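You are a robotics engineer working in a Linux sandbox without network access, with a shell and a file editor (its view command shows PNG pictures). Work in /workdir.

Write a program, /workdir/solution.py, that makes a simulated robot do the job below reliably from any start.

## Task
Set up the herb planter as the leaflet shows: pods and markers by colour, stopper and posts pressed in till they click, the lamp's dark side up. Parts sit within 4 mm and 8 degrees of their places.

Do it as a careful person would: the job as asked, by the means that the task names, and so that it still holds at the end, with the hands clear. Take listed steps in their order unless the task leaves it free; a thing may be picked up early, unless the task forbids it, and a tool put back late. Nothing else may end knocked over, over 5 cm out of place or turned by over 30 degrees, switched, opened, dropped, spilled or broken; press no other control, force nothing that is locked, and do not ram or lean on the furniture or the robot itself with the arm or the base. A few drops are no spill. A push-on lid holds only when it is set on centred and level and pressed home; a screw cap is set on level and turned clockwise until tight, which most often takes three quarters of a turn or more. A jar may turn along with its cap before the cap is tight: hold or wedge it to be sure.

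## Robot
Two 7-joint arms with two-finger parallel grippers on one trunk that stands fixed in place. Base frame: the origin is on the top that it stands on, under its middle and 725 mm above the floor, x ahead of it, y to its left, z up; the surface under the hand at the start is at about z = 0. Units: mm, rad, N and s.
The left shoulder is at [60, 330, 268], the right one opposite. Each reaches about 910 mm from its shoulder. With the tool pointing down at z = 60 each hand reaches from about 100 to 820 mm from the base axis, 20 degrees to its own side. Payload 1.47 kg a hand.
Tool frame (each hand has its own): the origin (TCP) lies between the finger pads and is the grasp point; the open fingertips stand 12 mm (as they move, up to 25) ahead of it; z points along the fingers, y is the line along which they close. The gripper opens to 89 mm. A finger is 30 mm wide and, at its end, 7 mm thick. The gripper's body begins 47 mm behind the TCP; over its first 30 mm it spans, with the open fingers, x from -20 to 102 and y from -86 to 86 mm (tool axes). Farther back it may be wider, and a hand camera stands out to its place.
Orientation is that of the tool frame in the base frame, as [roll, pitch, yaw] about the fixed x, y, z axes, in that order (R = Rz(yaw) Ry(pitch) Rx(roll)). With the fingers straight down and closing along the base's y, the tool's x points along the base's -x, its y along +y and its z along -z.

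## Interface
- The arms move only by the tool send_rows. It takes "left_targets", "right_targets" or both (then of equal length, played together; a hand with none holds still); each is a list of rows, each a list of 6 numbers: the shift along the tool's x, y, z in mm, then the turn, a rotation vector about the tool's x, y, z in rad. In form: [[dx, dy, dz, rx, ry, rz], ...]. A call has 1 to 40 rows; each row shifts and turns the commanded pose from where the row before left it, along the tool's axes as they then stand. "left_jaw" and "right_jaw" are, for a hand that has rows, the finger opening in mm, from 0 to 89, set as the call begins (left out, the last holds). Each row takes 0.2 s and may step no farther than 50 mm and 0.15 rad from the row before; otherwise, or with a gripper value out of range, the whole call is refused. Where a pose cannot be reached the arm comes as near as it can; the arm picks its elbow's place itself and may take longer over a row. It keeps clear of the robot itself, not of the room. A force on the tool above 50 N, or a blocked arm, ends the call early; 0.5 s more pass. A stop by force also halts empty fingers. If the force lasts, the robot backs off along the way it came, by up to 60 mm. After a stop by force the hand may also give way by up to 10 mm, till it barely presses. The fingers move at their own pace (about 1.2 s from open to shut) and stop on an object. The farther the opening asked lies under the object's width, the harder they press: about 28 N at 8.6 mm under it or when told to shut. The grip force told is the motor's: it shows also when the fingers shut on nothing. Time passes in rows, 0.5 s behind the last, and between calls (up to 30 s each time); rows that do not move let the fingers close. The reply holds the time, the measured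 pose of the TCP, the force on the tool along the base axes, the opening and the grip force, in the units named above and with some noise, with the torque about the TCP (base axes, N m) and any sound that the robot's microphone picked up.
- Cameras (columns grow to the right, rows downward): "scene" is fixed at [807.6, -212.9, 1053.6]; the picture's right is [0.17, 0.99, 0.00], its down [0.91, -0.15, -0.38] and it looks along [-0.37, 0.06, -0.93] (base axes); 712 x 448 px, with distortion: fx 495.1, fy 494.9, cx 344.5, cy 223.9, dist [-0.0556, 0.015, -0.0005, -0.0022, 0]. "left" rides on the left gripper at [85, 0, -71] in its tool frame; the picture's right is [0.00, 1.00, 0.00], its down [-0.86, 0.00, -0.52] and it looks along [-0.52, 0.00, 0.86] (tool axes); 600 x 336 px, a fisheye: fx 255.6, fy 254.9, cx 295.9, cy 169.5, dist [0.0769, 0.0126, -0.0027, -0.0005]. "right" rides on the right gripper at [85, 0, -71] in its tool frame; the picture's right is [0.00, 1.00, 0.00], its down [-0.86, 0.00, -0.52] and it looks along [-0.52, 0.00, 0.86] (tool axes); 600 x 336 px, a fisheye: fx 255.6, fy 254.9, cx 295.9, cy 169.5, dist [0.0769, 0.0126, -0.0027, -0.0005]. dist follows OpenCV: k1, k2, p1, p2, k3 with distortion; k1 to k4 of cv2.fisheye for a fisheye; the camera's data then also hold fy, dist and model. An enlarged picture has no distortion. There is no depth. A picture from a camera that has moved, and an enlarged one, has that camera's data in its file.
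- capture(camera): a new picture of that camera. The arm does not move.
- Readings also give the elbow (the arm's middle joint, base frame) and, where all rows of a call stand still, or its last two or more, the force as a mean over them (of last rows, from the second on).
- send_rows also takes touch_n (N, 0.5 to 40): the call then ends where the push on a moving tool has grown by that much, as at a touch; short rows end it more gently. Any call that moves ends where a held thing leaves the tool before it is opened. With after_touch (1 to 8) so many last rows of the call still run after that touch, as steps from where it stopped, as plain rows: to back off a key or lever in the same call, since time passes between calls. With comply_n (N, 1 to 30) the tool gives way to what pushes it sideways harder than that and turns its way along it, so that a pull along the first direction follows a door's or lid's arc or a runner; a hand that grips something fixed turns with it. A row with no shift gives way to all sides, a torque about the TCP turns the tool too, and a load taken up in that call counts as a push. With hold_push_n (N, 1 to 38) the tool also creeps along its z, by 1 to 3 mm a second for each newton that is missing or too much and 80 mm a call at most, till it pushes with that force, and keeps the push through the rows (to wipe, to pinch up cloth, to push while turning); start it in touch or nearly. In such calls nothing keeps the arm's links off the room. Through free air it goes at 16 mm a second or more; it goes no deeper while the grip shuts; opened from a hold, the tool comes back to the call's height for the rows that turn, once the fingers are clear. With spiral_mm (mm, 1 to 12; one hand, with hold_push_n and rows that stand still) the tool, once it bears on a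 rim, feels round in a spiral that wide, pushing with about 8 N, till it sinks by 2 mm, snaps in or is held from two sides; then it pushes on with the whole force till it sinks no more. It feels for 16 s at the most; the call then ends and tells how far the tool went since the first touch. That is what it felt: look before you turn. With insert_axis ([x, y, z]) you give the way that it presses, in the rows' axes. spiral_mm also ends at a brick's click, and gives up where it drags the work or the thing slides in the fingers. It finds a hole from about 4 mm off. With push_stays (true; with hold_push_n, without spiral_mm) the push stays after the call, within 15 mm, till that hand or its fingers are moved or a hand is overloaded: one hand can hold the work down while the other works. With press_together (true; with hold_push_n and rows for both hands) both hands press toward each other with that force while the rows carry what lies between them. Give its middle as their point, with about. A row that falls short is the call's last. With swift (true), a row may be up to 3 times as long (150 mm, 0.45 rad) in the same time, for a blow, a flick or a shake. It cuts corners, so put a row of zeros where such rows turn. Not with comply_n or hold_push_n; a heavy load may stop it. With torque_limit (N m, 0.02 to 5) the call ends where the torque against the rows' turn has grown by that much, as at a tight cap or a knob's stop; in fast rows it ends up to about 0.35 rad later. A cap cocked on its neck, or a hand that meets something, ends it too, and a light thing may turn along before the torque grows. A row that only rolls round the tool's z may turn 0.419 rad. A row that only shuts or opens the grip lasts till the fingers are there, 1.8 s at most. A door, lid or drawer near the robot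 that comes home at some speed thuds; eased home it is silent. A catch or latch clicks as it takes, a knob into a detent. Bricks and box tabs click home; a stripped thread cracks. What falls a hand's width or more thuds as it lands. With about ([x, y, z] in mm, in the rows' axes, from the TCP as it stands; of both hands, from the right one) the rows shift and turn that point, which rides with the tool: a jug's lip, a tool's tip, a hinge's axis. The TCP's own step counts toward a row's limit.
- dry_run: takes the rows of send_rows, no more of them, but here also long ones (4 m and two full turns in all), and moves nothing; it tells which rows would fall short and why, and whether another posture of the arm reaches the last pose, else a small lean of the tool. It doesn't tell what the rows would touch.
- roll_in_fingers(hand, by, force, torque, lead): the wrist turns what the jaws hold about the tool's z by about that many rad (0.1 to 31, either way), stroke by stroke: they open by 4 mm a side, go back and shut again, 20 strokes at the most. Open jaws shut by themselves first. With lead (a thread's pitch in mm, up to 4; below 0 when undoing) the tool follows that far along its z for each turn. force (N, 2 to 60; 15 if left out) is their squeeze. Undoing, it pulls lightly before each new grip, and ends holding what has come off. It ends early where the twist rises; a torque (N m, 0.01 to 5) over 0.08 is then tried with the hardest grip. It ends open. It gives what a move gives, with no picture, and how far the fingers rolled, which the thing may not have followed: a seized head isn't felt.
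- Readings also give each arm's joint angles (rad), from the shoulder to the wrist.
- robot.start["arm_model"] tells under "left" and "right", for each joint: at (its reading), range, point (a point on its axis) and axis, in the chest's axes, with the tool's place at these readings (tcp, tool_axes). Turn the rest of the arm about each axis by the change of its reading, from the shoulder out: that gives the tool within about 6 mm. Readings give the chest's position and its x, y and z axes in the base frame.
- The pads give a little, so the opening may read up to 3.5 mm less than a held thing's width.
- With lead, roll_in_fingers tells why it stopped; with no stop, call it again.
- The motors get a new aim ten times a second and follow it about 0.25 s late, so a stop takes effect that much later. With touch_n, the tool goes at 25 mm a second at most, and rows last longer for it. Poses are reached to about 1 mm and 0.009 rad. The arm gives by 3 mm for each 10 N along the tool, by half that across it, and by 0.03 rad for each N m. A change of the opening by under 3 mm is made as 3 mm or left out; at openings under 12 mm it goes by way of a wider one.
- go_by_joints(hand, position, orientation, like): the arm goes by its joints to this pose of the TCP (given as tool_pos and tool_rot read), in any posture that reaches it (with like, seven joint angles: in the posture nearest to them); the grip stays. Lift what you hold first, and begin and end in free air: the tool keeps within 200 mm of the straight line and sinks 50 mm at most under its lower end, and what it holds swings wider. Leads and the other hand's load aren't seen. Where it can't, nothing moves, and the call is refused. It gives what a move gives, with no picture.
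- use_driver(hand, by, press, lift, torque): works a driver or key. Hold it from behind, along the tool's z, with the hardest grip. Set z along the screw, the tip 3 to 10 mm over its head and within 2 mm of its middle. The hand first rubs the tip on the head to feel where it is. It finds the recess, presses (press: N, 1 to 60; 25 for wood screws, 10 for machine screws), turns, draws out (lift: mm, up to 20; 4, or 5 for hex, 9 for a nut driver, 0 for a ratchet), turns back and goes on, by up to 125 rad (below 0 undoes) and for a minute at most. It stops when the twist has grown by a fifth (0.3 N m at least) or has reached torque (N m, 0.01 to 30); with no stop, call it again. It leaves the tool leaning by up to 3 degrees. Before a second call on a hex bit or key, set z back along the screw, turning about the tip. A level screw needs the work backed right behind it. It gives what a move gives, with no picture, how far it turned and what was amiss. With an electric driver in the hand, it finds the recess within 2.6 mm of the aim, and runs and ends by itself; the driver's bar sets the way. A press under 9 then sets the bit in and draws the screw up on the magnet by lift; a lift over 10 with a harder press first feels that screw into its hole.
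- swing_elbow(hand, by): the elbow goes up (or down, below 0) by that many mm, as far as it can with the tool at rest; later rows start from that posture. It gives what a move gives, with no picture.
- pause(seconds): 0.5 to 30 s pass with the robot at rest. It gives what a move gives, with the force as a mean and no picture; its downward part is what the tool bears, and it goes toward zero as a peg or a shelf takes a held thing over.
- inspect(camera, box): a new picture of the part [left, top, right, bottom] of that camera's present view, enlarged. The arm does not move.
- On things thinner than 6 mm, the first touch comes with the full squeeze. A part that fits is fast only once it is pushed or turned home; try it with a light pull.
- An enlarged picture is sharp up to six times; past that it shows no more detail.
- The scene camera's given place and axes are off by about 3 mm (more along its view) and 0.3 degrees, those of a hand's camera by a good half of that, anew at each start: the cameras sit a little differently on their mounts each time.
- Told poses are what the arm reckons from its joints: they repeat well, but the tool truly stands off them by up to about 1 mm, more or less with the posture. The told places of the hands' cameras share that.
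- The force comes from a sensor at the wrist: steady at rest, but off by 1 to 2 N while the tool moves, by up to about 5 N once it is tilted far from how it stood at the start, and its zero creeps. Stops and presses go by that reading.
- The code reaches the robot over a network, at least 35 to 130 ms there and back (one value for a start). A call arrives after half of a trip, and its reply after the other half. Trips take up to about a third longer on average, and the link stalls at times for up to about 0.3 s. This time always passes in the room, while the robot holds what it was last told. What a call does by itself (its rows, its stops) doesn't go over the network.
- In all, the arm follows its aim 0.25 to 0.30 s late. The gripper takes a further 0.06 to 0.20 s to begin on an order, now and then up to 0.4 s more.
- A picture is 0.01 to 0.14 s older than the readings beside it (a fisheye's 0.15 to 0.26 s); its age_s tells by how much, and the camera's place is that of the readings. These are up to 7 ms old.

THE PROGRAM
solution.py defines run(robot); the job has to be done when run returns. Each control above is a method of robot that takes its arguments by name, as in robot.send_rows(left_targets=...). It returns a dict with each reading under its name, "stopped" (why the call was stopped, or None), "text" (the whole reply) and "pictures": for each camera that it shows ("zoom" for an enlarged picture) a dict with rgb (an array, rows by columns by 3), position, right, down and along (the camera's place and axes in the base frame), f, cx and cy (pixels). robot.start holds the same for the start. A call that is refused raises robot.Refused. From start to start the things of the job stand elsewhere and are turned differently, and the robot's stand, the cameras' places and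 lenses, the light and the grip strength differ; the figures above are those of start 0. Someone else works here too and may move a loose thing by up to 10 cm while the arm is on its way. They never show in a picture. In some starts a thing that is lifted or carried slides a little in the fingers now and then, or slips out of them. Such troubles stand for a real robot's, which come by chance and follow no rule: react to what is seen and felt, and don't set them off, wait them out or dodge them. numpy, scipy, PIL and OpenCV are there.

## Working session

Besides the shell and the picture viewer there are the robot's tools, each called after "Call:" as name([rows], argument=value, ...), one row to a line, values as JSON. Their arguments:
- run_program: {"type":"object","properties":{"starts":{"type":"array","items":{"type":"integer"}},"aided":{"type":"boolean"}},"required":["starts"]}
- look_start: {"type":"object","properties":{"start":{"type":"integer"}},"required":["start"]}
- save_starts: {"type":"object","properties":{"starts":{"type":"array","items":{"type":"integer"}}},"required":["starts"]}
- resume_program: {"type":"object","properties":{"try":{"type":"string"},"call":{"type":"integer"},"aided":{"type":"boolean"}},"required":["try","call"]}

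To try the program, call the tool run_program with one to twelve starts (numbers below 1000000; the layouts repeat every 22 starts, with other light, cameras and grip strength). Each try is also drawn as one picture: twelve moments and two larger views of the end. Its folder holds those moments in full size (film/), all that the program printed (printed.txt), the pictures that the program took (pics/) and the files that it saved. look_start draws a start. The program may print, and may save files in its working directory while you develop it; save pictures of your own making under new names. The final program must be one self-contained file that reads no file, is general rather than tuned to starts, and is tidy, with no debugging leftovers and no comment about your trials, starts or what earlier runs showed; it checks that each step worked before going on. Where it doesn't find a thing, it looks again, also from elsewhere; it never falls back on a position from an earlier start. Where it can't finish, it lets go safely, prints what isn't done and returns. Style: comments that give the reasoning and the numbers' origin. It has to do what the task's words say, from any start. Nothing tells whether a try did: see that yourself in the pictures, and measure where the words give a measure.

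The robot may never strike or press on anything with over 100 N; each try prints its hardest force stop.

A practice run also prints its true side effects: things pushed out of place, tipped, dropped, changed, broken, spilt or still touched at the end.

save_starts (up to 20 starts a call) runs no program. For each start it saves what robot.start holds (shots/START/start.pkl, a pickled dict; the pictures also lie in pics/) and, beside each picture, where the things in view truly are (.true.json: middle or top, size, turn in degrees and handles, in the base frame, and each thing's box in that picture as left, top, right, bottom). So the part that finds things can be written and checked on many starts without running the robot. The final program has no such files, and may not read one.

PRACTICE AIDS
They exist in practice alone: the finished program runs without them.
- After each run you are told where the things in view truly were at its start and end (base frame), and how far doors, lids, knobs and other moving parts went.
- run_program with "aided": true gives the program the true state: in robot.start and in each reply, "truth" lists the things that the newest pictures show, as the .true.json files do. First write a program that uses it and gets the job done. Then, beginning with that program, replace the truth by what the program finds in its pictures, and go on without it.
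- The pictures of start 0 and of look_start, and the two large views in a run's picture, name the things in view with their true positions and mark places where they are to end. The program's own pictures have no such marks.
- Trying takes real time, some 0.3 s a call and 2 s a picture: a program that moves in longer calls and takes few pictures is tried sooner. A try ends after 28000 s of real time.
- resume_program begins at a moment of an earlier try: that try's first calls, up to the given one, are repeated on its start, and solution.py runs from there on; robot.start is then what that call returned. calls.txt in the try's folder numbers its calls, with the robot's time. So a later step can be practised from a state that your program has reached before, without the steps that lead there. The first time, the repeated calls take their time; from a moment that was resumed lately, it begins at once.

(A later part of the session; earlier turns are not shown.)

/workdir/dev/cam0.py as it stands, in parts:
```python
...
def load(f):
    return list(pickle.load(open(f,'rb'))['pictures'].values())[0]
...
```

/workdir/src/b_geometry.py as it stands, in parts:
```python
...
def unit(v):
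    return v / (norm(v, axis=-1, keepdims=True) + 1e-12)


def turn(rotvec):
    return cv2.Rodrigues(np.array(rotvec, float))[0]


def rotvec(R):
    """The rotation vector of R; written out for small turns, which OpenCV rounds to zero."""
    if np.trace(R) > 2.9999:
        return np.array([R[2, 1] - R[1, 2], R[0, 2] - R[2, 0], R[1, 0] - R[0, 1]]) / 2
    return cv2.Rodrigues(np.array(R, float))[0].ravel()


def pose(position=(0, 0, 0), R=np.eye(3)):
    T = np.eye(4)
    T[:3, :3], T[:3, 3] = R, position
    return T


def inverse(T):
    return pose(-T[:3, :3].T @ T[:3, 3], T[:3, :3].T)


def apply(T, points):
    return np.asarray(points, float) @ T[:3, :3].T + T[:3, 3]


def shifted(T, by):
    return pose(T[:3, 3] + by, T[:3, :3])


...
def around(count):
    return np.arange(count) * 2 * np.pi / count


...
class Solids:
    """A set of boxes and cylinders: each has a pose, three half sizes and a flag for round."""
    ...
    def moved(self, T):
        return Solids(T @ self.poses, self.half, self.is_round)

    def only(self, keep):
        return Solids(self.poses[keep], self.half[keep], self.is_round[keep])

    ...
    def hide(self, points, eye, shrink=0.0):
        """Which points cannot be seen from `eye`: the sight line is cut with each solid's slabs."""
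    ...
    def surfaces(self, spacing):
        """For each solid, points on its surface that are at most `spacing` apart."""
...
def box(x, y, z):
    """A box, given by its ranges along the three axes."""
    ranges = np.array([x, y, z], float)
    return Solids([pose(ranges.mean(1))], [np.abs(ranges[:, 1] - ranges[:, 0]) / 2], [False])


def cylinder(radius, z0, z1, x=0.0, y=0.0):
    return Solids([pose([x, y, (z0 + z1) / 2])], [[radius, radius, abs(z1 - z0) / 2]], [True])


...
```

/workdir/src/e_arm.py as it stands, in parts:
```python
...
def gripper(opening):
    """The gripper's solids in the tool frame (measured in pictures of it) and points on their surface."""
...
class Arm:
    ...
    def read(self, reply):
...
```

View /workdir/start0/pics/000_scene.png

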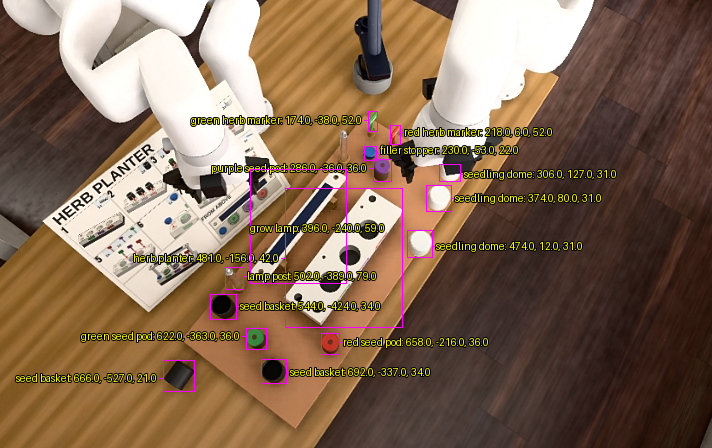

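```bash
cd /workdir && ls runs/009_start0 runs/009_start0/pics | head -70; python3 -c "
import pickle
d=pickle.load(open('runs/009_start0/data.pkl','rb'))
for x in d['D']: print(x['tag'],x.get('side'),x.get('thing',{}).get('name'),x['pic']['rgb'].shape,round(x['pic']['f']))
print(d['start']['truth'])
print(d['D'][0]['pic'].keys())
"
```

```text
runs/009_start0:
calls.txt
data.pkl
film
film.png
pics
printed.txt
solution.py

runs/009_start0/pics:
000_left.json
000_left.png
000_right.json
000_right.png
000_scene.json
000_scene.png
005_scene.json
005_scene.png
006_zoom.json
006_zoom.png
007_zoom.json
007_zoom.png
008_zoom.json
008_zoom.png
009_zoom.json
009_zoom.png
010_zoom.json
010_zoom.png
011_zoom.json
011_zoom.png
014_zoom.json
014_zoom.png
015_left.json
015_left.png
017_zoom.json
017_zoom.png
018_left.json
018_left.png
021_zoom.json
021_zoom.png
022_left.json
022_left.png
024_zoom.json
024_zoom.png
026_zoom.json
026_zoom.png
029_zoom.json
029_zoom.png
031_zoom.json
031_zoom.png
033_zoom.json
033_zoom.png
036_zoom.json
036_zoom.png
038_zoom.json
038_zoom.png
040_zoom.json
040_zoom.png
043_zoom.json
043_zoom.png
045_zoom.json
045_zoom.png
049_zoom.json
049_zoom.png
050_right.json
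050_right.png
053_zoom.json
053_zoom.png
054_right.json
054_right.png
scene None None (448, 712, 3) 495
tile None None (449, 712, 3) 1245
tile None None (449, 712, 3) 1248
tile None None (449, 712, 3) 1236
tile None None (449, 712, 3) 1248
tile None None (449, 712, 3) 1252
tile None None (449, 712, 3) 1240
calib left None (600, 600, 3) 334
calibf left None (336, 600, 3) 256
calib left None (600, 600, 3) 334
calibf left None (336, 600, 3) 256
calib left None (600, 600, 3) 334
calibf left None (336, 600, 3) 256
hover left grow lamp (600, 600, 3) 686
hover left seedling dome (600, 600, 3) 686
hover left lamp post (600, 600, 3) 686
hover left purple seed pod (600, 600, 3) 686
hover left seedling dome (600, 600, 3) 686
hover left filler stopper (600, 600, 3) 686
hover left purple herb marker (600, 600, 3) 686
hover left green herb marker (600, 600, 3) 686
hover left red herb marker (600, 600, 3) 686
hover left seedling dome (600, 600, 3) 686
calib right None (600, 600, 3) 334
calibf right None (336, 600, 3) 256
calib right None (600, 600, 3) 334
calibf right None (336, 600, 3) 256
calib right None (600, 600, 3) 334
calibf right None (336, 600, 3) 256
hover right red seed pod (600, 600, 3) 686
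hover right lamp post (600, 600, 3) 686
hover right seed basket (600, 600, 3) 686
hover right green seed pod (600, 600, 3) 686
hover right seed basket (600, 600, 3) 686
hover right seed basket (600, 600, 3) 686
[{'name': 'herb planter', 'centre': [481.0, -156.0, 42.0], 'size': [300.0, 90.0, 60.0], 'yaw': 135.0, 'tilt': 0, 'foot_top_z': [12.0, 72.0]}, {'name': 'seed basket', 'centre': [692.0, -337.0, 34.0], 'size': [44.0, 44.0, 44.0], 'yaw': 168.0, 'tilt': 0, 'foot_top_z': [12.0, 56.0]}, {'name': 'green seed pod', 'centre': [622.0, -363.0, 36.0], 'size': [36.0, 36.0, 48.0], 'yaw': 163.0, 'tilt': 0, 'foot_top_z': [12.0, 60.0]}, {'name': 'seedling dome', 'centre': [474.0, 12.0, 31.0], 'size': [52.0, 52.0, 37.0], 'yaw': 73.0, 'tilt': 0, 'foot_top_z': [12.0, 49.0]}, {'name': 'green herb marker', 'centre': [174.0, -38.0, 52.0], 'size': [32.0, 6.0, 80.0], 'yaw': 135.0, 'tilt': 0, 'foot_top_z': [12.0, 92.0]}, {'name': 'seed basket', 'centre': [666.0, -527.0, 21.0], 'size': [44.0, 44.0, 44.0], 'yaw': 48.0, 'tilt': 90, 'foot_top_z': [-6.0, 48.0]}, {'name': 'purple seed pod', 'centre': [286.0, -36.0, 36.0], 'size': [36.0, 36.0, 48.0], 'yaw': 103.0, 'tilt': 0, 'foot_top_z': [12.0, 60.0]}, {'name': 'seedling dome', 'centre': [306.0, 127.0, 31.0], 'size': [52.0, 52.0, 37.0], 'yaw': 134.0, 'tilt': 0, 'foot_top_z': [12.0, 49.0]}, {'name': 'purple herb marker', 'centre': [262.0, 49.0, 52.0], 'size': [32.0, 6.0, 80.0], 'yaw': 135.0, 'tilt': 0, 'foot_top_z': [12.0, 92.0]}, {'name': 'seed basket', 'centre': [544.0, -424.0, 34.0], 'size': [44.0, 44.0, 44.0], 'yaw': 135.0, 'tilt': 0, 'foot_top_z': [12.0, 56.0]}, {'name': 'red seed pod', 'centre': [658.0, -216.0, 36.0], 'size': [36.0, 36.0, 48.0], 'yaw': 73.0, 'tilt': 0, 'foot_top_z': [12.0, 60.0]}, {'name': 'seedling dome', 'centre': [374.0,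 80.0, 31.0], 'size': [52.0, 52.0, 37.0], 'yaw': -28.0, 'tilt': 0, 'foot_top_z': [12.0, 49.0]}, {'name': 'red herb marker', 'centre': [218.0, 6.0, 52.0], 'size': [32.0, 6.0, 80.0], 'yaw': 135.0, 'tilt': 0, 'foot_top_z': [12.0, 92.0]}, {'name': 'grow lamp', 'centre': [396.0, -240.0, 59.0], 'size': [296.0, 36.0, 13.0], 'yaw': 135.0, 'tilt': 0, 'foot_top_z': [52.0, 65.0]}, {'name': 'filler stopper', 'centre': [230.0, -53.0, 22.0], 'size': [30.0, 30.0, 20.0], 'yaw': 135.0, 'tilt': 0, 'foot_top_z': [12.0, 32.0]}, {'name': 'lamp post', 'centre': [502.0, -389.0, 79.0], 'size': [16.0, 16.0, 134.0], 'yaw': 135.0, 'tilt': 0, 'foot_top_z': [12.0, 146.0]}]
dict_keys(['position', 'right', 'down', 'along', 'f', 'cx', 'cy', 'fy', 'dist', 'model', 'age_s', 'rgb'])
```

```bash
cd /workdir && cat > tmp/mm.py <<'E'
import pickle,cv2,numpy as np,sys
def mont(ims,cols,w,name='tmp/a.png'):
    ims=[cv2.resize(i,(w,int(w*i.shape[0]/i.shape[1])),interpolation=cv2.INTER_AREA) for i in ims]
    h=max(i.shape[0] for i in ims)
    ims=[np.pad(i,((0,h-i.shape[0]),(0,0),(0,0))) for i in ims]
    while len(ims)%cols: ims.append(np.zeros_like(ims[0]))
    cv2.imwrite(name,np.vstack([np.hstack(ims[i:i+cols]) for i in range(0,len(ims),cols)])[:,:,::-1])
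def data(k): return pickle.load(open(f'/workdir/runs/009_start{k}/data.pkl','rb'))
E
python3 -c "
import sys; sys.path.insert(0,'tmp')
from mm import *
d=data(17)
mont([x['pic']['rgb'] for x in d['D'] if x['tag']=='hover'],6,320)
ims=[]
for k in (4,17,21):
    d=data(k); ims+=[x['pic']['rgb'] for x in d['D'] if x['tag'] in('scene','tile')][:6]
mont(ims,3,640,'tmp/b.png')
"
```

```text
(no output)
```

View /workdir/tmp/a.png

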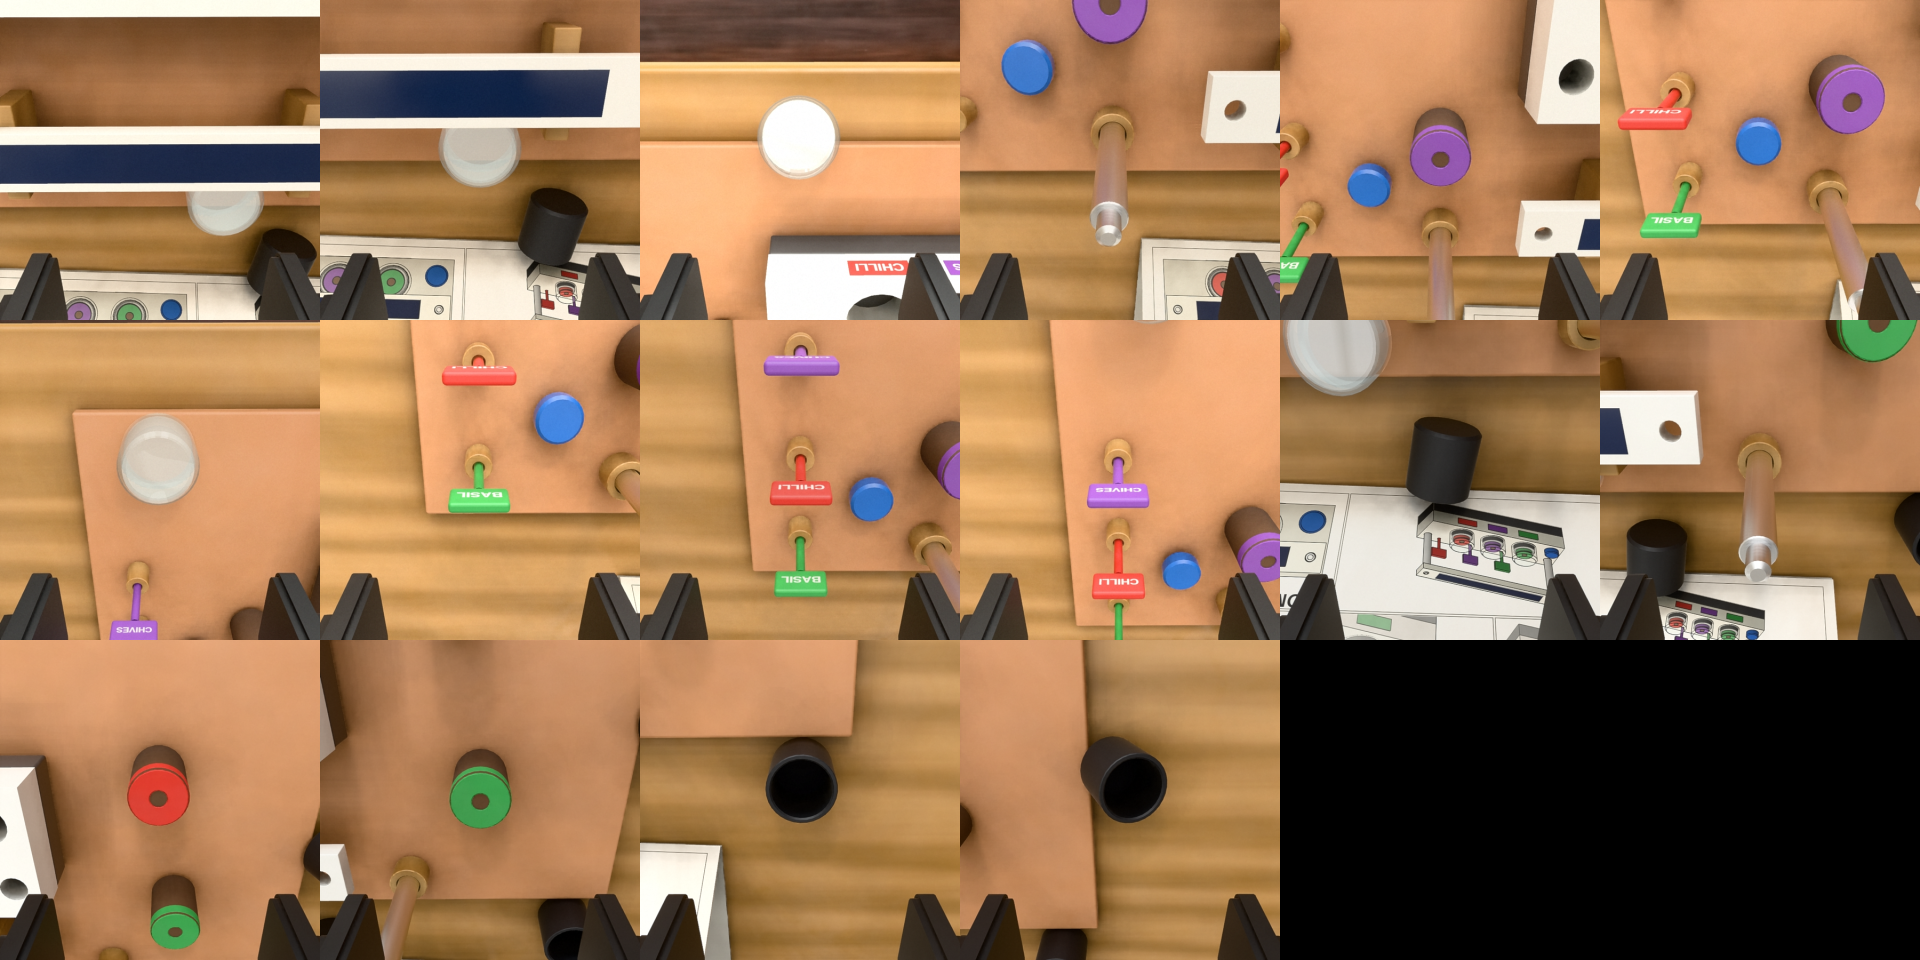

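View /workdir/tmp/b.png

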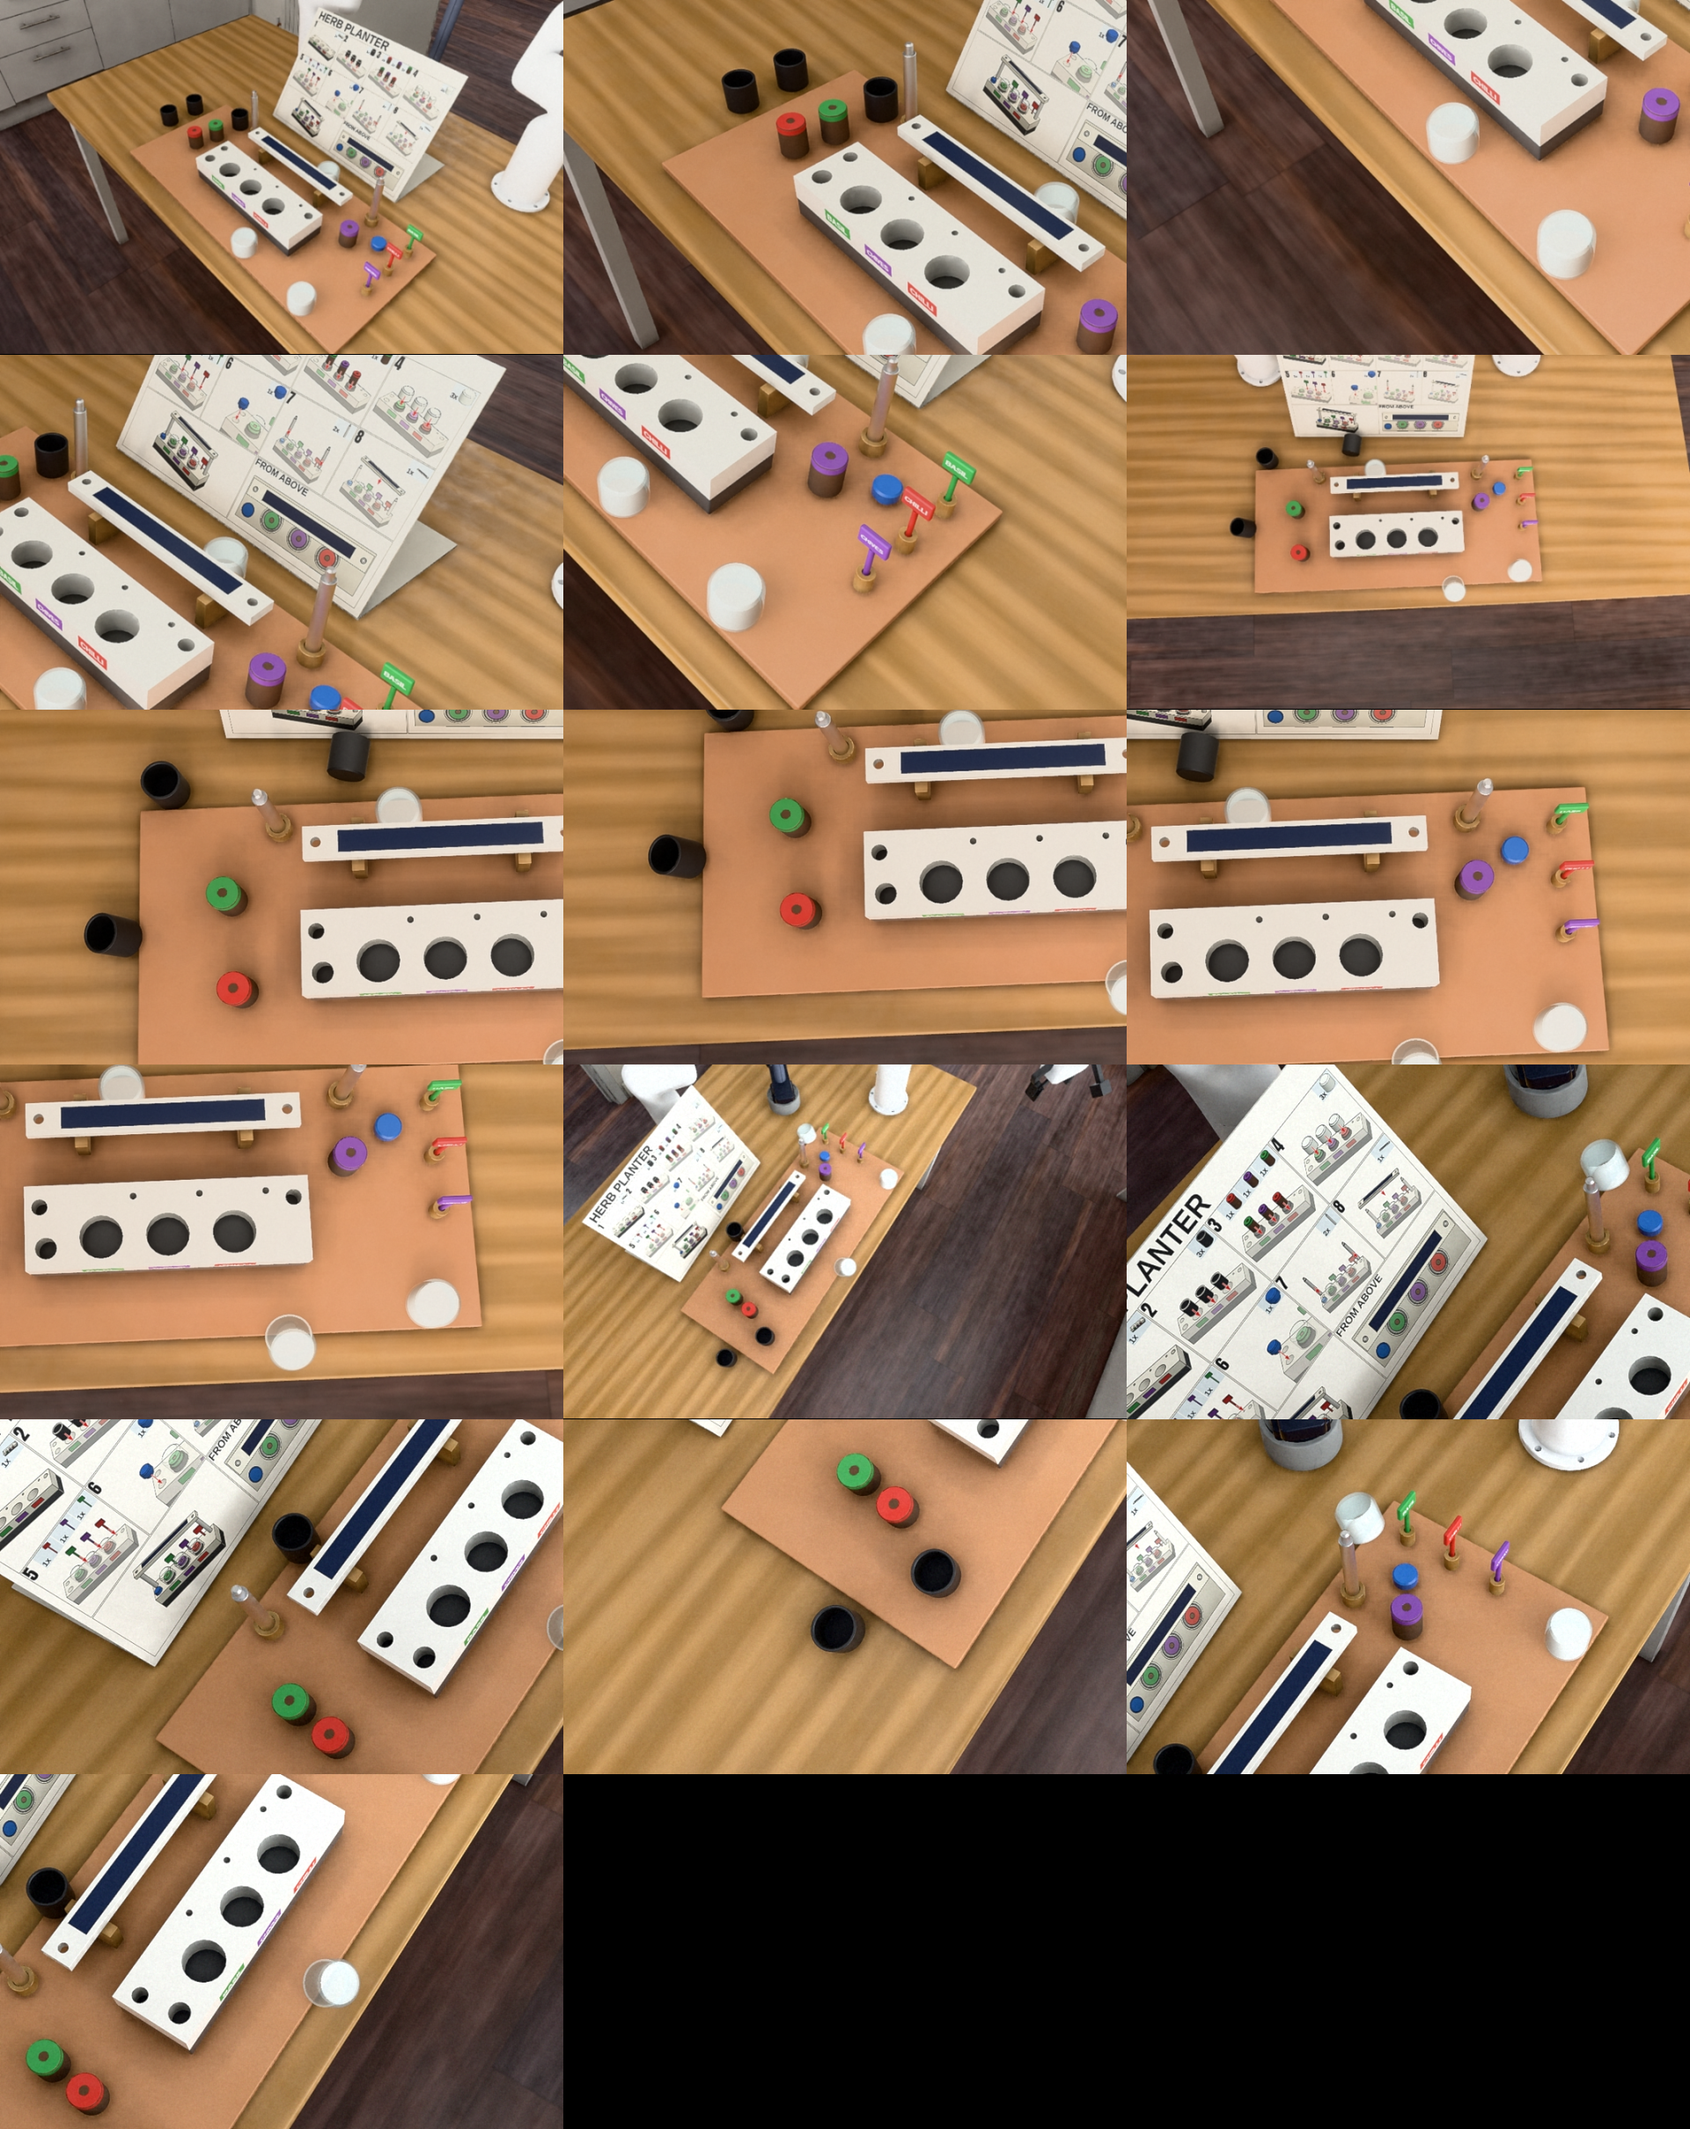

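```bash
cd /workdir && cat > src/c_models.py <<'E'
# ---------------------------------------------------------------------------------------- the things

# A tone weighs red, green and blue so that a clear step from a thing to what lies round it comes to 1.
# The board is about (215, 145, 100) and the table (200, 150, 75); the coloured tones sum to zero, so
# that shadows and white things hardly count.
TONES = {"green": np.array([-1, 1, 0]) / 40, "purple": np.array([0, -1, 1]) / 45,
         "red": np.array([1, -2, 1]) / 50, "blue": np.array([-1, 0, 1]) / 70,
         "pale": np.array([-0.5, 0, 1]) / 25, "dark": np.array([-1, -1, -1]) / 120,
         "board": np.array([1, -2, 1]) / 20}

# Where to look for a thing: ranges of hue (degrees), saturation and brightness (both 0 to 1).
COLOURS = {"green": ((90, 170), (0.3, 1), (0.2, 1)), "purple": ((255, 315), (0.3, 1), (0.25, 1)),
           "red": ((-15, 11), (0.5, 1), (0.45, 1)), "blue": ((195, 235), (0.5, 1), (0.4, 1)),
           "navy": ((200, 260), (0.3, 1), (0.1, 0.6)), "black": ((-30, 330), (0, 1), (0, 0.22)),
           "pale": ((-30, 330), (0, 0.33), (0.45, 1)), "wood": ((12, 50), (0.35, 0.85), (0.45, 1))}


def edge(point, along, outward, face, other_face, tone):
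    """Edge samples as [sample, item, axis]. A sample shows if just one of its two faces is turned to the
    camera; a mark drawn on a surface has one face only."""
    return np.stack(np.broadcast_arrays(point, along, outward, face, other_face, tone), 1).astype(float)


def radial(angles, r, z=0.0):
    return np.stack([r * np.cos(angles), r * np.sin(angles), np.full(len(angles), z)], 1)


def ring(r, z, tone, face=(0, 1), other_face=(0, 0), outward=(1, 0), at=(0, 0)):
    """A round edge, with a sample every 3 mm; directions are given as (radial, axial)."""
    a = around(max(12, int(2 * r)))
    return edge(radial(a, r, z) + [*at, 0], radial(a + np.pi / 2, 1), radial(a, *outward),
                radial(a, *face), radial(a, *other_face), tone)


def lathe(profile, tone):
    """The outline of a turned body; its profile is a list of (radius, height) from the bottom up."""
    profile = np.array(profile, float)
    steps = np.diff(profile, axis=0)
    faces = unit(steps[:, ::-1] * [1, -1])
    edges = [ring(r, z, tone, below, above, below + above)
             for (r, z), below, above in zip(profile[1:], faces, faces[1:])]
    a, half_facet = around(36), np.pi / 36
    for start, step, face in zip(profile, steps, faces):
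        count = int(step[1] / 3)
        for share in (np.arange(count) + 0.5) / max(count, 1):
            edges.append(edge(radial(a, *(start + share * step)), radial(a, *unit(step)), radial(a, *face),
                              radial(a - half_facet, *face), radial(a + half_facet, *face), tone))
    return np.vstack(edges)


def outline(block, tone, spacing):
    """The outline of a box. One without height is a patch drawn on a level surface."""
    middle, half, edges = block.poses[0, :3, 3], block.half[0], []
    for (a, b, along), sign_a, sign_b in itertools.product(((X, Z, Y), (Y, Z, X), (X, Y, Z)), (-1, 1), (-1, 1)):
        count = int(2 * half @ along / spacing)
        shares = np.linspace(-1, 1, 2 * count + 1)[1::2, None]
        points = middle + half * (sign_a * a + sign_b * b + shares * along)
        if half[2] > 0:
            edges.append(edge(points, along, sign_a * a + sign_b * b, sign_a * a, sign_b * b, tone))
        elif sign_b > 0:
            edges.append(edge(points, along, sign_a * a, Z, 0 * Z, tone))
    return np.vstack(edges)


class Shape:
    """What a thing looks like. Its origin is the middle of its underside.

    `spot` is a point that shows in `colour`, `grain` the step of a search for it. A part that stands in
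    a holder has a second shape, `with_holder`.
    """

    def __init__(self, name, solids, edges, colour=None, spot=(0, 0, 0), grain=3.0):
        self.name, self.solids, self.edges = name, solids, np.vstack(edges)
        self.colour, self.spot, self.grain = colour, np.array(spot, float), grain
        self.points = np.vstack(solids.surfaces(2.5 * grain))
        self.size = np.ptp(self.points, axis=0)
        self.middle = self.points.min(0) + self.size / 2
        self.is_round = solids.is_round.all()
        self.holder, self.with_holder = Solids(), self

    def held_by(self, holder, edges=(), above=0.0):
        self.holder = holder
        shown = self.edges[self.edges[:, 0, 2] >= above]
        self.with_holder = Shape(self.name, self.solids + holder, [shown, *edges], self.colour, self.spot, self.grain)
        return self


def in_brass_ring(shape, radius):
    profile = [(0, 0), (radius, 0), (radius, 20), (0, 20)]
    return shape.held_by(cylinder(radius, 0, 20), [lathe(profile, -TONES["board"])], above=22)


def pod(colour):
    tone = TONES[colour]
    edges = [lathe([(0, 0), (16.5, 0), (18, 1.5), (18, 37)], TONES["dark"]),
             lathe([(18, 38.5), (18, 46), (17, 48), (0, 48)], tone),
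             ring(18, 38.5, tone, face=(1, 0), outward=(0, -1)), ring(5.2, 48, -tone)]
    return Shape(colour + " pod", cylinder(18, 0, 48), edges, colour, (0, 0, 44))


def marker(colour):
    plate = box((-16, 16), (-3, 3), (60, 80))
    edges = [outline(plate, TONES[colour], 3), lathe([(0, 0), (2, 0), (3, 1), (3, 58)], TONES[colour])]
    return in_brass_ring(Shape(colour + " marker", plate + cylinder(3, 0, 60), edges, colour, (0, 0, 70), 2.0), 8.7)


# All sizes are measured in enlarged pictures. The planter's x runs along it, its y to its back.
BOARD_TOP, PLANTER_TOP = 12.0, 60.0
WELLS = [(-70, -12), (0, -12), (70, -12)]
MARKER_HOLES = [(-35, 30), (35, 30), (105, 30)]
POST_HOLES = [(-134, 22), (134, 22)]
FILLER = (-128, -22)
HOLES = [(at, 22.8) for at in WELLS] + [(at, 3.8) for at in MARKER_HOLES] + [(at, 8.6) for at in POST_HOLES] + [(FILLER, 11.5)]
HERBS = ("green", "purple", "red")

PLANTER = Shape("planter", box((-150, 150), (-45, 45), (0, PLANTER_TOP)),
                [outline(box((-150, 150), (-45, 45), (30, PLANTER_TOP)), TONES["pale"] / 1.5, 10),
                 *[ring(r, PLANTER_TOP, TONES["dark"] * 1.5, at=at) for at, r in HOLES]],
                "pale", (0, 28, PLANTER_TOP), 6.0)
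BOARD_BOX = box((-350, 350), (-150, 150), (0, BOARD_TOP))
BOARD = Shape("board", BOARD_BOX, [outline(BOARD_BOX, TONES["board"], 15)], grain=10.0)
SHEET = box((-208.5, 208.5), (0, 297), (-2, 0))
LEAFLET = Shape("leaflet", SHEET, [outline(SHEET, TONES["pale"] / 2, 12)], grain=8.0)
LEAFLET_SLOPE = 1.06

BASKET = Shape("basket", cylinder(22, 0, 44),
               [lathe([(0, 0), (20.5, 0), (22, 1.5), (22, 44), (0, 44)], TONES["dark"]),
                ring(18.7, 43, TONES["dark"] * 6)], "black", (0, 0, 22))
PODS = {colour: pod(colour) for colour in HERBS}
DOME = Shape("dome", cylinder(26, 0, 37),
             [lathe([(0, 0), (26, 0), (26, 32), (22.5, 37), (0, 37)], TONES["pale"] * 2),
              ring(22.5, 37, TONES["pale"] * 2)], "pale", (0, 0, 33))
MARKERS = {colour: marker(colour) for colour in HERBS}
STOPPER = Shape("stopper", cylinder(15, 10, 20) + cylinder(11, 0, 10),
                [lathe([(0, 10), (15, 10), (15, 18), (13, 20), (0, 20)], TONES["blue"]),
                 lathe([(0, 0), (10, 0), (11, 1), (11, 9)], TONES["blue"])], "blue", (0, 0, 15))
POST = in_brass_ring(Shape("post", cylinder(8, 0, 120) + cylinder(4.8, 120, 134),
                           [lathe([(0, 0), (7, 0), (8, 1), (8, 120), (0, 120)], TONES["pale"] * 2),
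                            lathe([(4.8, 124), (4.8, 132), (3.3, 134), (0, 134)], TONES["pale"]),
                            ring(8, 120, TONES["pale"])], "pale", (0, 0, 124), 2.5), 14)
LAMP_BOX = box((-148, 148), (-18, 18), (0, 12))
LAMP = Shape("lamp", LAMP_BOX,
             [outline(LAMP_BOX, TONES["pale"] / 1.5, 8),
              outline(box((-111, 111), (-11, 11), (13, 13)), TONES["dark"] / 2, 5),
              *[ring(5.5, 12, TONES["dark"] * 1.5, at=(x, 0)) for x, _ in POST_HOLES]],
             "navy", (0, 0, 13), 4.0).held_by(box((-97, -83), (-30, 30), (-40, 0)) + box((83, 97), (-30, 30), (-40, 0)))


E
cat > src/d_vision.py <<'E'
# ---------------------------------------------------------------------------------------- seeing

# How far a fit may move a pose (standard deviations along and about the three axes).
STANDING = np.array([30, 30, 0.03, 0.0003, 0.0003, 0.3])
LOOSE = np.array([30, 30, 2.0, 0.3, 0.3, 0.3])


class View:
    """An enlarged picture (these have no distortion), with the solids of the robot that hide parts of it."""

    def __init__(self, picture, mount_error, robot_solids):
        self.image = cv2.GaussianBlur(np.asarray(picture["rgb"], np.float32), (0, 0), 0.8)
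        axes = np.array([picture["right"], picture["down"], picture["along"]], float).T
        self.told = pose(picture["position"], axes)
        self.camera = self.told @ mount_error
        self.focal, self.centre = picture["f"], np.array([picture["cx"], picture["cy"]])
        self.robot_solids = robot_solids

    @property
    def eye(self):
        return self.camera[:3, 3]

    def pixels(self, points):
        local = (points - self.eye) @ self.camera[:3, :3]
        return local[..., :2] * (self.focal / np.maximum(local[..., 2:], 1)) + self.centre

    def border(self, points):
        """How many pixels inside the picture the points lie."""
        pixels = self.pixels(points)
        return np.minimum(pixels, self.image.shape[1::-1] - pixels).min(-1)

    def at_height(self, pixels, z):
        rays = np.c_[(pixels - self.centre) / self.focal, np.ones(len(pixels))] @ self.camera[:3, :3].T
        return self.eye + rays * (z - self.eye[2]) / np.minimum(rays[:, 2:], -0.01)

    def pixel_size(self, point):
        return max(1.0, (point - self.eye) @ self.camera[:3, 2]) / self.focal

    def colours(self, points):
        """The colours at a table of points."""
        return cv2.remap(self.image, self.pixels(points).astype(np.float32), None, cv2.INTER_LINEAR,
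                         borderMode=cv2.BORDER_REPLICATE)

    def mask(self, colour):
        hsv = cv2.cvtColor(self.image / 255, cv2.COLOR_RGB2HSV)
        hsv[..., 0] = (hsv[..., 0] + 30) % 360 - 30
        return cv2.inRange(hsv, *np.array(COLOURS[colour], float).T) > 0

    def edges(self, shape, T, others):
        """The edge samples that show: their points, the directions out across them, and their tones."""
        sight = unit(apply(inverse(T), self.eye) - shape.edges[:, 0])
        facing = np.einsum("nij,nj->ni", shape.edges[:, 3:5], sight)
        is_mark = ~shape.edges[:, 4].any(1)
        shown = np.where(is_mark, facing[:, 0] > 0.2, (facing[:, 0] > 0) != (facing[:, 1] > 0))
        edges, sight = shape.edges[shown], sight[shown]
        across = unit(np.cross(edges[:, 1], sight))
        across *= np.sign((across * edges[:, 2]).sum(1, keepdims=True))
        points = apply(T, edges[:, 0])
        # Other things are taken 1 mm larger, so that their own edges are not mistaken for these.
        shown = (self.border(points) > 4) & ~(others + self.robot_solids).hide(points, self.eye, shrink=-1.0)
        if len(shape.solids.half) > 1:
            shown &= ~shape.solids.moved(T).hide(points, self.eye, shrink=1.1)
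        return points[shown], across[shown] @ T[:3, :3].T, edges[shown, 5]

    def offsets(self, shape, T, others, reach):
        """Looks across each edge sample for its step in tone, up to `reach` mm or 3 pixels away.

        Gives the samples' points and directions, how far out the step lies, how clear it is (0 to 1),
        and how exact such an offset is.
        """
        points, across, tones = self.edges(shape, T, others)
        pixel = self.pixel_size(apply(T, shape.middle))
        noise = max(0.35, 0.7 * pixel)
        if len(points) == 0:
            return points, across, np.zeros(0), np.zeros(0), noise
        step = 0.7 * pixel
        reach = max(reach, 3 * pixel)
        count = int(reach / step) + 3
        out = np.arange(-count, count + 1) * step
        profile = np.einsum("nkc,nc->nk", self.colours(points[:, None] + out[:, None] * across[:, None]), tones)
        drop = profile[:, :-4] - profile[:, 4:]
        before, here, after, out = drop[:, :-2], drop[:, 1:-1], drop[:, 2:], out[3:-3]
        clear = np.clip(here, 0, 1.5) * ((here >= before) & (here > after))
        best = np.arange(len(points)), (clear * (1 - 0.5 * (out / reach) ** 2)).argmax(1)
        bend = np.minimum(before[best] - 2 * here[best] + after[best], -1e-6)
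        offset = out[best[1]] + step * np.clip(0.5 * (before[best] - after[best]) / bend, -0.5, 0.5)
        return points, across, offset, np.clip(1.25 * clear[best] - 0.25, 0, 1), noise


class Fit:
    """A shape's pose, moved from a guess until its edges lie on those in the views.

    `freedom` holds the guess's standard deviations, in the axes and about the origin of `frame`.
    Afterwards `share` is the part of the edges that was found, and `evidence` adds up found less
    missing samples, so that of two poses the one that explains more of the picture wins.
    """

    def __init__(self, shape, guess, views, others, freedom, frame=None, reach=5.0):
        frame = pose(apply(guess, shape.middle)) if frame is None else frame
        axes, change = frame[:3, :3], np.zeros(6)
        self.shape, self.pose = shape, guess
        for reach in np.geomspace(reach, 1.5, 5):
            rows, offsets, clear, noise = [], [], [], []
            for view in views:
                points, across, *found = view.offsets(shape, self.pose, others, reach)
                arms = apply(inverse(frame), points) - change[:3]
                rows.append(np.c_[across @ axes, np.cross(arms, across @ axes)])
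                for pile, values in zip((offsets, clear, noise), found):
                    pile.append(np.broadcast_to(values, len(points)))
            rows, offsets, clear, noise = (np.concatenate(pile) for pile in (rows, offsets, clear, noise))
            step = robust_step(rows, offsets, clear / noise ** 2, np.maximum(noise, reach / 4), freedom, change)
            change += step
            self.pose = frame @ pose(change[:3], turn(change[3:])) @ inverse(frame) @ guess
        found = clear * np.exp(-0.5 * ((offsets - rows @ step) / (1.5 * noise)) ** 2)
        self.samples = len(found)
        self.share, self.evidence = found.sum() / max(len(found), 12), (found - 0.5).sum()


def robust_step(rows, offsets, weights, scale, freedom, change):
    """A least squares step in which offsets far beyond `scale` count little."""
    step, prior = np.zeros(len(change)), 1 / np.asarray(freedom) ** 2
    for widen in (3, 1.5, 1, 1):
        # Neighbouring samples share their errors, so about four of them count as one.
        w = weights / 4 / (1 + ((offsets - rows @ step) / (2 * widen * scale)) ** 2) ** 2
        step = np.linalg.solve((rows.T * w) @ rows + np.diag(prior), rows.T @ (w * offsets) - prior * change)
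    return step


def best_shift(shape, T, shifts, view, others):
    """Tries pose T at each of the shifts, by the step in tone across some of its edge samples."""
    points, across, tones = view.edges(shape, T, others)
    if len(points) < 8:
        return -np.inf, T
    some = np.linspace(0, len(points) - 1, min(len(points), 48)).astype(int)
    probe = 0.8 * shape.grain * across[some]
    places = shifts[:, None] + points[some]
    steps = np.einsum("snc,nc->sn", view.colours(places - probe) - view.colours(places + probe), tones[some])
    scores = np.tanh(0.7 * steps).mean(1)
    return scores.max(), shifted(T, shifts[scores.argmax()])


def calibrate(views, planter, others, camera_freedom, planter_freedom):
    """How a camera sits on its mount, and the planter's pose, from views of the planter."""
    change, start = np.zeros(12), planter
    for reach in (6, 4, 3, 2, 1.5, 1.5):
        mount_error = pose(change[:3], turn(change[3:6]))
        planter = pose(start[:3, 3] + change[6:9], turn(change[9:]) @ start[:3, :3])
        rows, offsets, weights = [], [], []
        for view in views:
            view.camera = view.told @ mount_error
            points, across, offset, clear, noise = view.offsets(PLANTER, planter, others, reach)
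            axes = view.camera[:3, :3]
            rows.append(np.c_[-across @ axes, -np.cross(points - view.eye, across) @ axes,
                              across, np.cross(points - planter[:3, 3], across)])
            offsets.append(offset)
            weights.append(clear / noise ** 2)
        change += robust_step(*map(np.concatenate, (rows, offsets, weights)), reach / 4,
                              np.r_[camera_freedom, planter_freedom], change)
    return mount_error, planter


E
cat > tmp/lib.py <<'E'
import sys,glob,pickle,time
sys.path.insert(0,'/workdir/tmp')
from mm import *
for _f in sorted(glob.glob('/workdir/src/[a-z]_*.py')): exec(compile(open(_f).read(),_f,'exec'),globals())
np.set_printoptions(precision=2,suppress=True,linewidth=160)
def shape_of(n):
    w=n.split()
    if 'pod' in w: return PODS[w[0]]
    if 'marker' in w: return MARKERS[w[0]]
    return dict(planter=PLANTER,basket=BASKET,dome=DOME,lamp=LAMP,stopper=STOPPER,post=POST)[w[-1]]
def true_pose(t): return pose(list(t['centre'][:2])+[t['foot_top_z'][0] if 'foot_top_z' in t else 12],turn(np.radians(t.get('yaw',0))*Z))
def draw(view,items,others=Solids(),crop=None,scale=1):
    im=np.ascontiguousarray(view.image.clip(0,255).astype(np.uint8))
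    im=cv2.resize(im,None,fx=scale,fy=scale,interpolation=cv2.INTER_CUBIC)
    for sh,T in items:
        p,a,o,c,n=view.offsets(sh,T,others,1.5)
        for uv,oo,cc in zip(view.pixels(p),o,c):
            g=cc*np.exp(-.5*(oo/1.5/n)**2)
            cv2.circle(im,tuple((((uv+.5)*scale-.5)*16).astype(int)),20,(0,255,255) if g>.5 else (255,0,255),-1,cv2.LINE_AA,4)
    if crop is not None:
        u,v=(view.pixels(crop[0])*scale).astype(int); r=int(crop[1]/view.pixel_size(crop[0])*scale)
        im=cv2.getRectSubPix(im,(2*r,2*r),(float(u),float(v)))
    return im
E
cat > tmp/t1.py <<'E'
from lib import *
ims=[];store=[]
for k in (0,3,4,16,17,20,21):
    d=data(k); truth=d['start']['truth']
    P=true_pose([t for t in truth if t['name']=='herb planter'][0])
    for s in ('left','right'):
        V=[View(x['pic'],np.eye(4),gripper(89)[0].moved(x['arms'][s][0])) for x in d['D'] if x['tag']=='calib' and x['side']==s]
        E,Pn=calibrate(V,P,Solids(),[1.5]*3+[.003]*3,STANDING)
        f=Fit(PLANTER,Pn,V,Solids(),STANDING)
        print(k,s,E[:3,3],rotvec(E[:3,:3])*1e3,Pn[:3,3]-P[:3,3],round(f.share,2),[ (Fit(PLANTER,Pn,[v],Solids(),STANDING).pose-Pn)[:2,3] for v in V])
        store+=[(k,'herb planter',v,Pn,Solids()) for v in V]
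        if k==4 and s=='left': cv2.imwrite('tmp/b.png',np.hstack([draw(v,[(PLANTER,Pn)]) for v in V])[:,:,::-1])
        for x in d['D']:
            if x['tag']=='hover' and x['side']==s and x['thing'].get('tilt',0)==0:
                t=x['thing']; sh=shape_of(t['name']).with_holder; T=true_pose(t)
                v=View(x['pic'],E,gripper(66)[0].moved(x['arms'][s][0]))
                oth=sum([shape_of(o['name']).solids.moved(true_pose(o)) for o in truth if o['centre']!=t['centre']],Solids())
                f=Fit(sh,T,[v],oth,STANDING,reach=8)
                store.append((k,t['name'],v,f.pose,oth))
                if k in(4,):
                    print('   ',t['name'],(f.pose-T)[:3,3],round(f.share,2),f.samples)
                    ims.append(draw(v,[(sh,f.pose)],oth,crop=(apply(f.pose,sh.middle),max(38,min(sh.size.max()*.4,100))),scale=2))
mont(ims,6,320)
pickle.dump(store,open('tmp/store.pkl','wb'))
print(d['D'][3]['pic']['right'],d['D'][3]['pic']['cx'])
E
time python3 tmp/t1.py
```

```text
0 left [-1.17 -0.07  2.08] [-1.01  1.66  1.35] [-0.6   0.39  0.  ] 0.89 [array([ 0.18, -0.15]), array([-0.35,  0.05]), array([0.19, 0.2 ])]
0 right [ 1.53  2.   -1.92] [-1.64  4.35  2.03] [-0.6   0.92 -0.  ] 0.91 [array([ 0.14, -0.08]), array([-0.19, -0.07]), array([0.06, 0.14])]
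3 left [-0.54  1.01 -1.06] [ 0.74 -1.55 -0.77] [ 0.25  0.19 -0.  ] 0.71 [array([-0.26,  0.14]), array([0.85, 0.63]), array([-0.22, -0.66])]
3 right [ 1.15 -0.66 -2.54] [-0.22  0.81 -0.08] [ 1.38 -0.   -0.  ] 0.88 [array([-0.17, -0.09]), array([0.15, 0.31]), array([ 0.03, -0.2 ])]
4 left [ 2.02 -0.77  0.82] [-1.42 -0.83 -1.3 ] [ 1.21 -0.99  0.  ] 0.9 [array([-0.06,  0.09]), array([ 0.2, -0. ]), array([-0.08, -0.1 ])]
    grow lamp [ 0.64 -0.01  0.  ] 0.49 117
    seedling dome [ 0.67 -0.53 -0.  ] 0.72 102
    seedling dome [ 1.85 -0.92 -0.  ] 0.81 117
    lamp post [5.15 3.85 0.  ] 0.71 129
    purple seed pod [ 0.68 -1.33 -0.  ] 0.89 83
    seedling dome [ 1.05 -1.4  -0.  ] 0.66 117
    filler stopper [ 0.58 -1.32  0.  ] 0.85 36
    green herb marker [-0.12 -1.5  -0.  ] 0.6 88
    red herb marker [ 1.24 -1.11 -0.  ] 0.57 88
    purple herb marker [ 3.04 -2.19 -0.  ] 0.61 88
4 right [ 1.22  1.21 -0.6 ] [-1.07  1.7   0.47] [ 1.56 -1.29 -0.  ] 0.86 [array([-0.12, -0.12]), array([0.15, 0.31]), array([ 0.02, -0.17])]
    lamp post [ 0.37 -0.59 -0.  ] 0.48 129
    green seed pod [ 0.16 -0.73 -0.  ] 0.85 83
    seed basket [ 0.73 -0.33 -0.  ] 0.85 109
    red seed pod [-0.21 -0.63 -0.  ] 0.85 83
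    seed basket [ 0.55 -1.04 -0.  ] 0.81 109
    seed basket [ 0.35 -1.   -0.  ] 0.78 109
16 left [ 0.45 -2.08 -2.3 ] [-3.37  0.7   0.29] [ 0.72 -0.39 -0.  ] 0.71 [array([ 0.24, -0.07]), array([-0.77, -1.11]), array([0.06, 0.66])]
16 right [ 4.41  1.1  -1.  ] [ 0.71 -0.01 -1.6 ] [ 0.67  0.99 -0.  ] 0.8 [array([0.16, 0.53]), array([ 0.19, -1.  ]), array([-0.23,  0.13])]
17 left [-0.94  1.38 -1.18] [-1.3   1.32  1.2 ] [-0.22  1.06 -0.  ] 0.85 [array([0.03, 0.06]), array([0.16, 0.01]), array([-0.06, -0.09])]
17 right [-0.1   1.29  0.66] [-2.19  1.18  0.66] [-0.59  0.1  -0.  ] 0.79 [array([ 0.01, -0.86]), array([-0.35,  0.34]), array([0.21, 0.03])]
20 left [-1.85 -0.26 -4.56] [-2.3  -0.07  0.68] [-0.74  0.35 -0.  ] 0.77 [array([-0.32,  0.35]), array([0.52, 0.12]), array([-0.21, -0.29])]
20 right [0.18 0.12 1.16] [-3.31  4.27  2.31] [ 0.16 -0.61  0.  ] 0.79 [array([-0.18, -0.28]), array([-0.04,  0.55]), array([ 0.15, -0.24])]
21 left [ 2.22 -0.15  0.52] [ 0.67  0.16 -0.87] [ 0.18 -0.7   0.  ] 0.83 [array([-0.21, -0.24]), array([-0.2,  0.6]), array([ 0.26, -0.27])]
21 right [-1.22  2.1  -1.94] [ 0.29 -0.19  0.34] [ 0.34 -0.03 -0.  ] 0.88 [array([-0.19, -0.02]), array([0.18, 0.24]), array([ 0.08, -0.18])]
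[0.22 0.97 0.  ] 696.2
real	0m5.865s
user	0m3.499s
sys	0m2.417s
```

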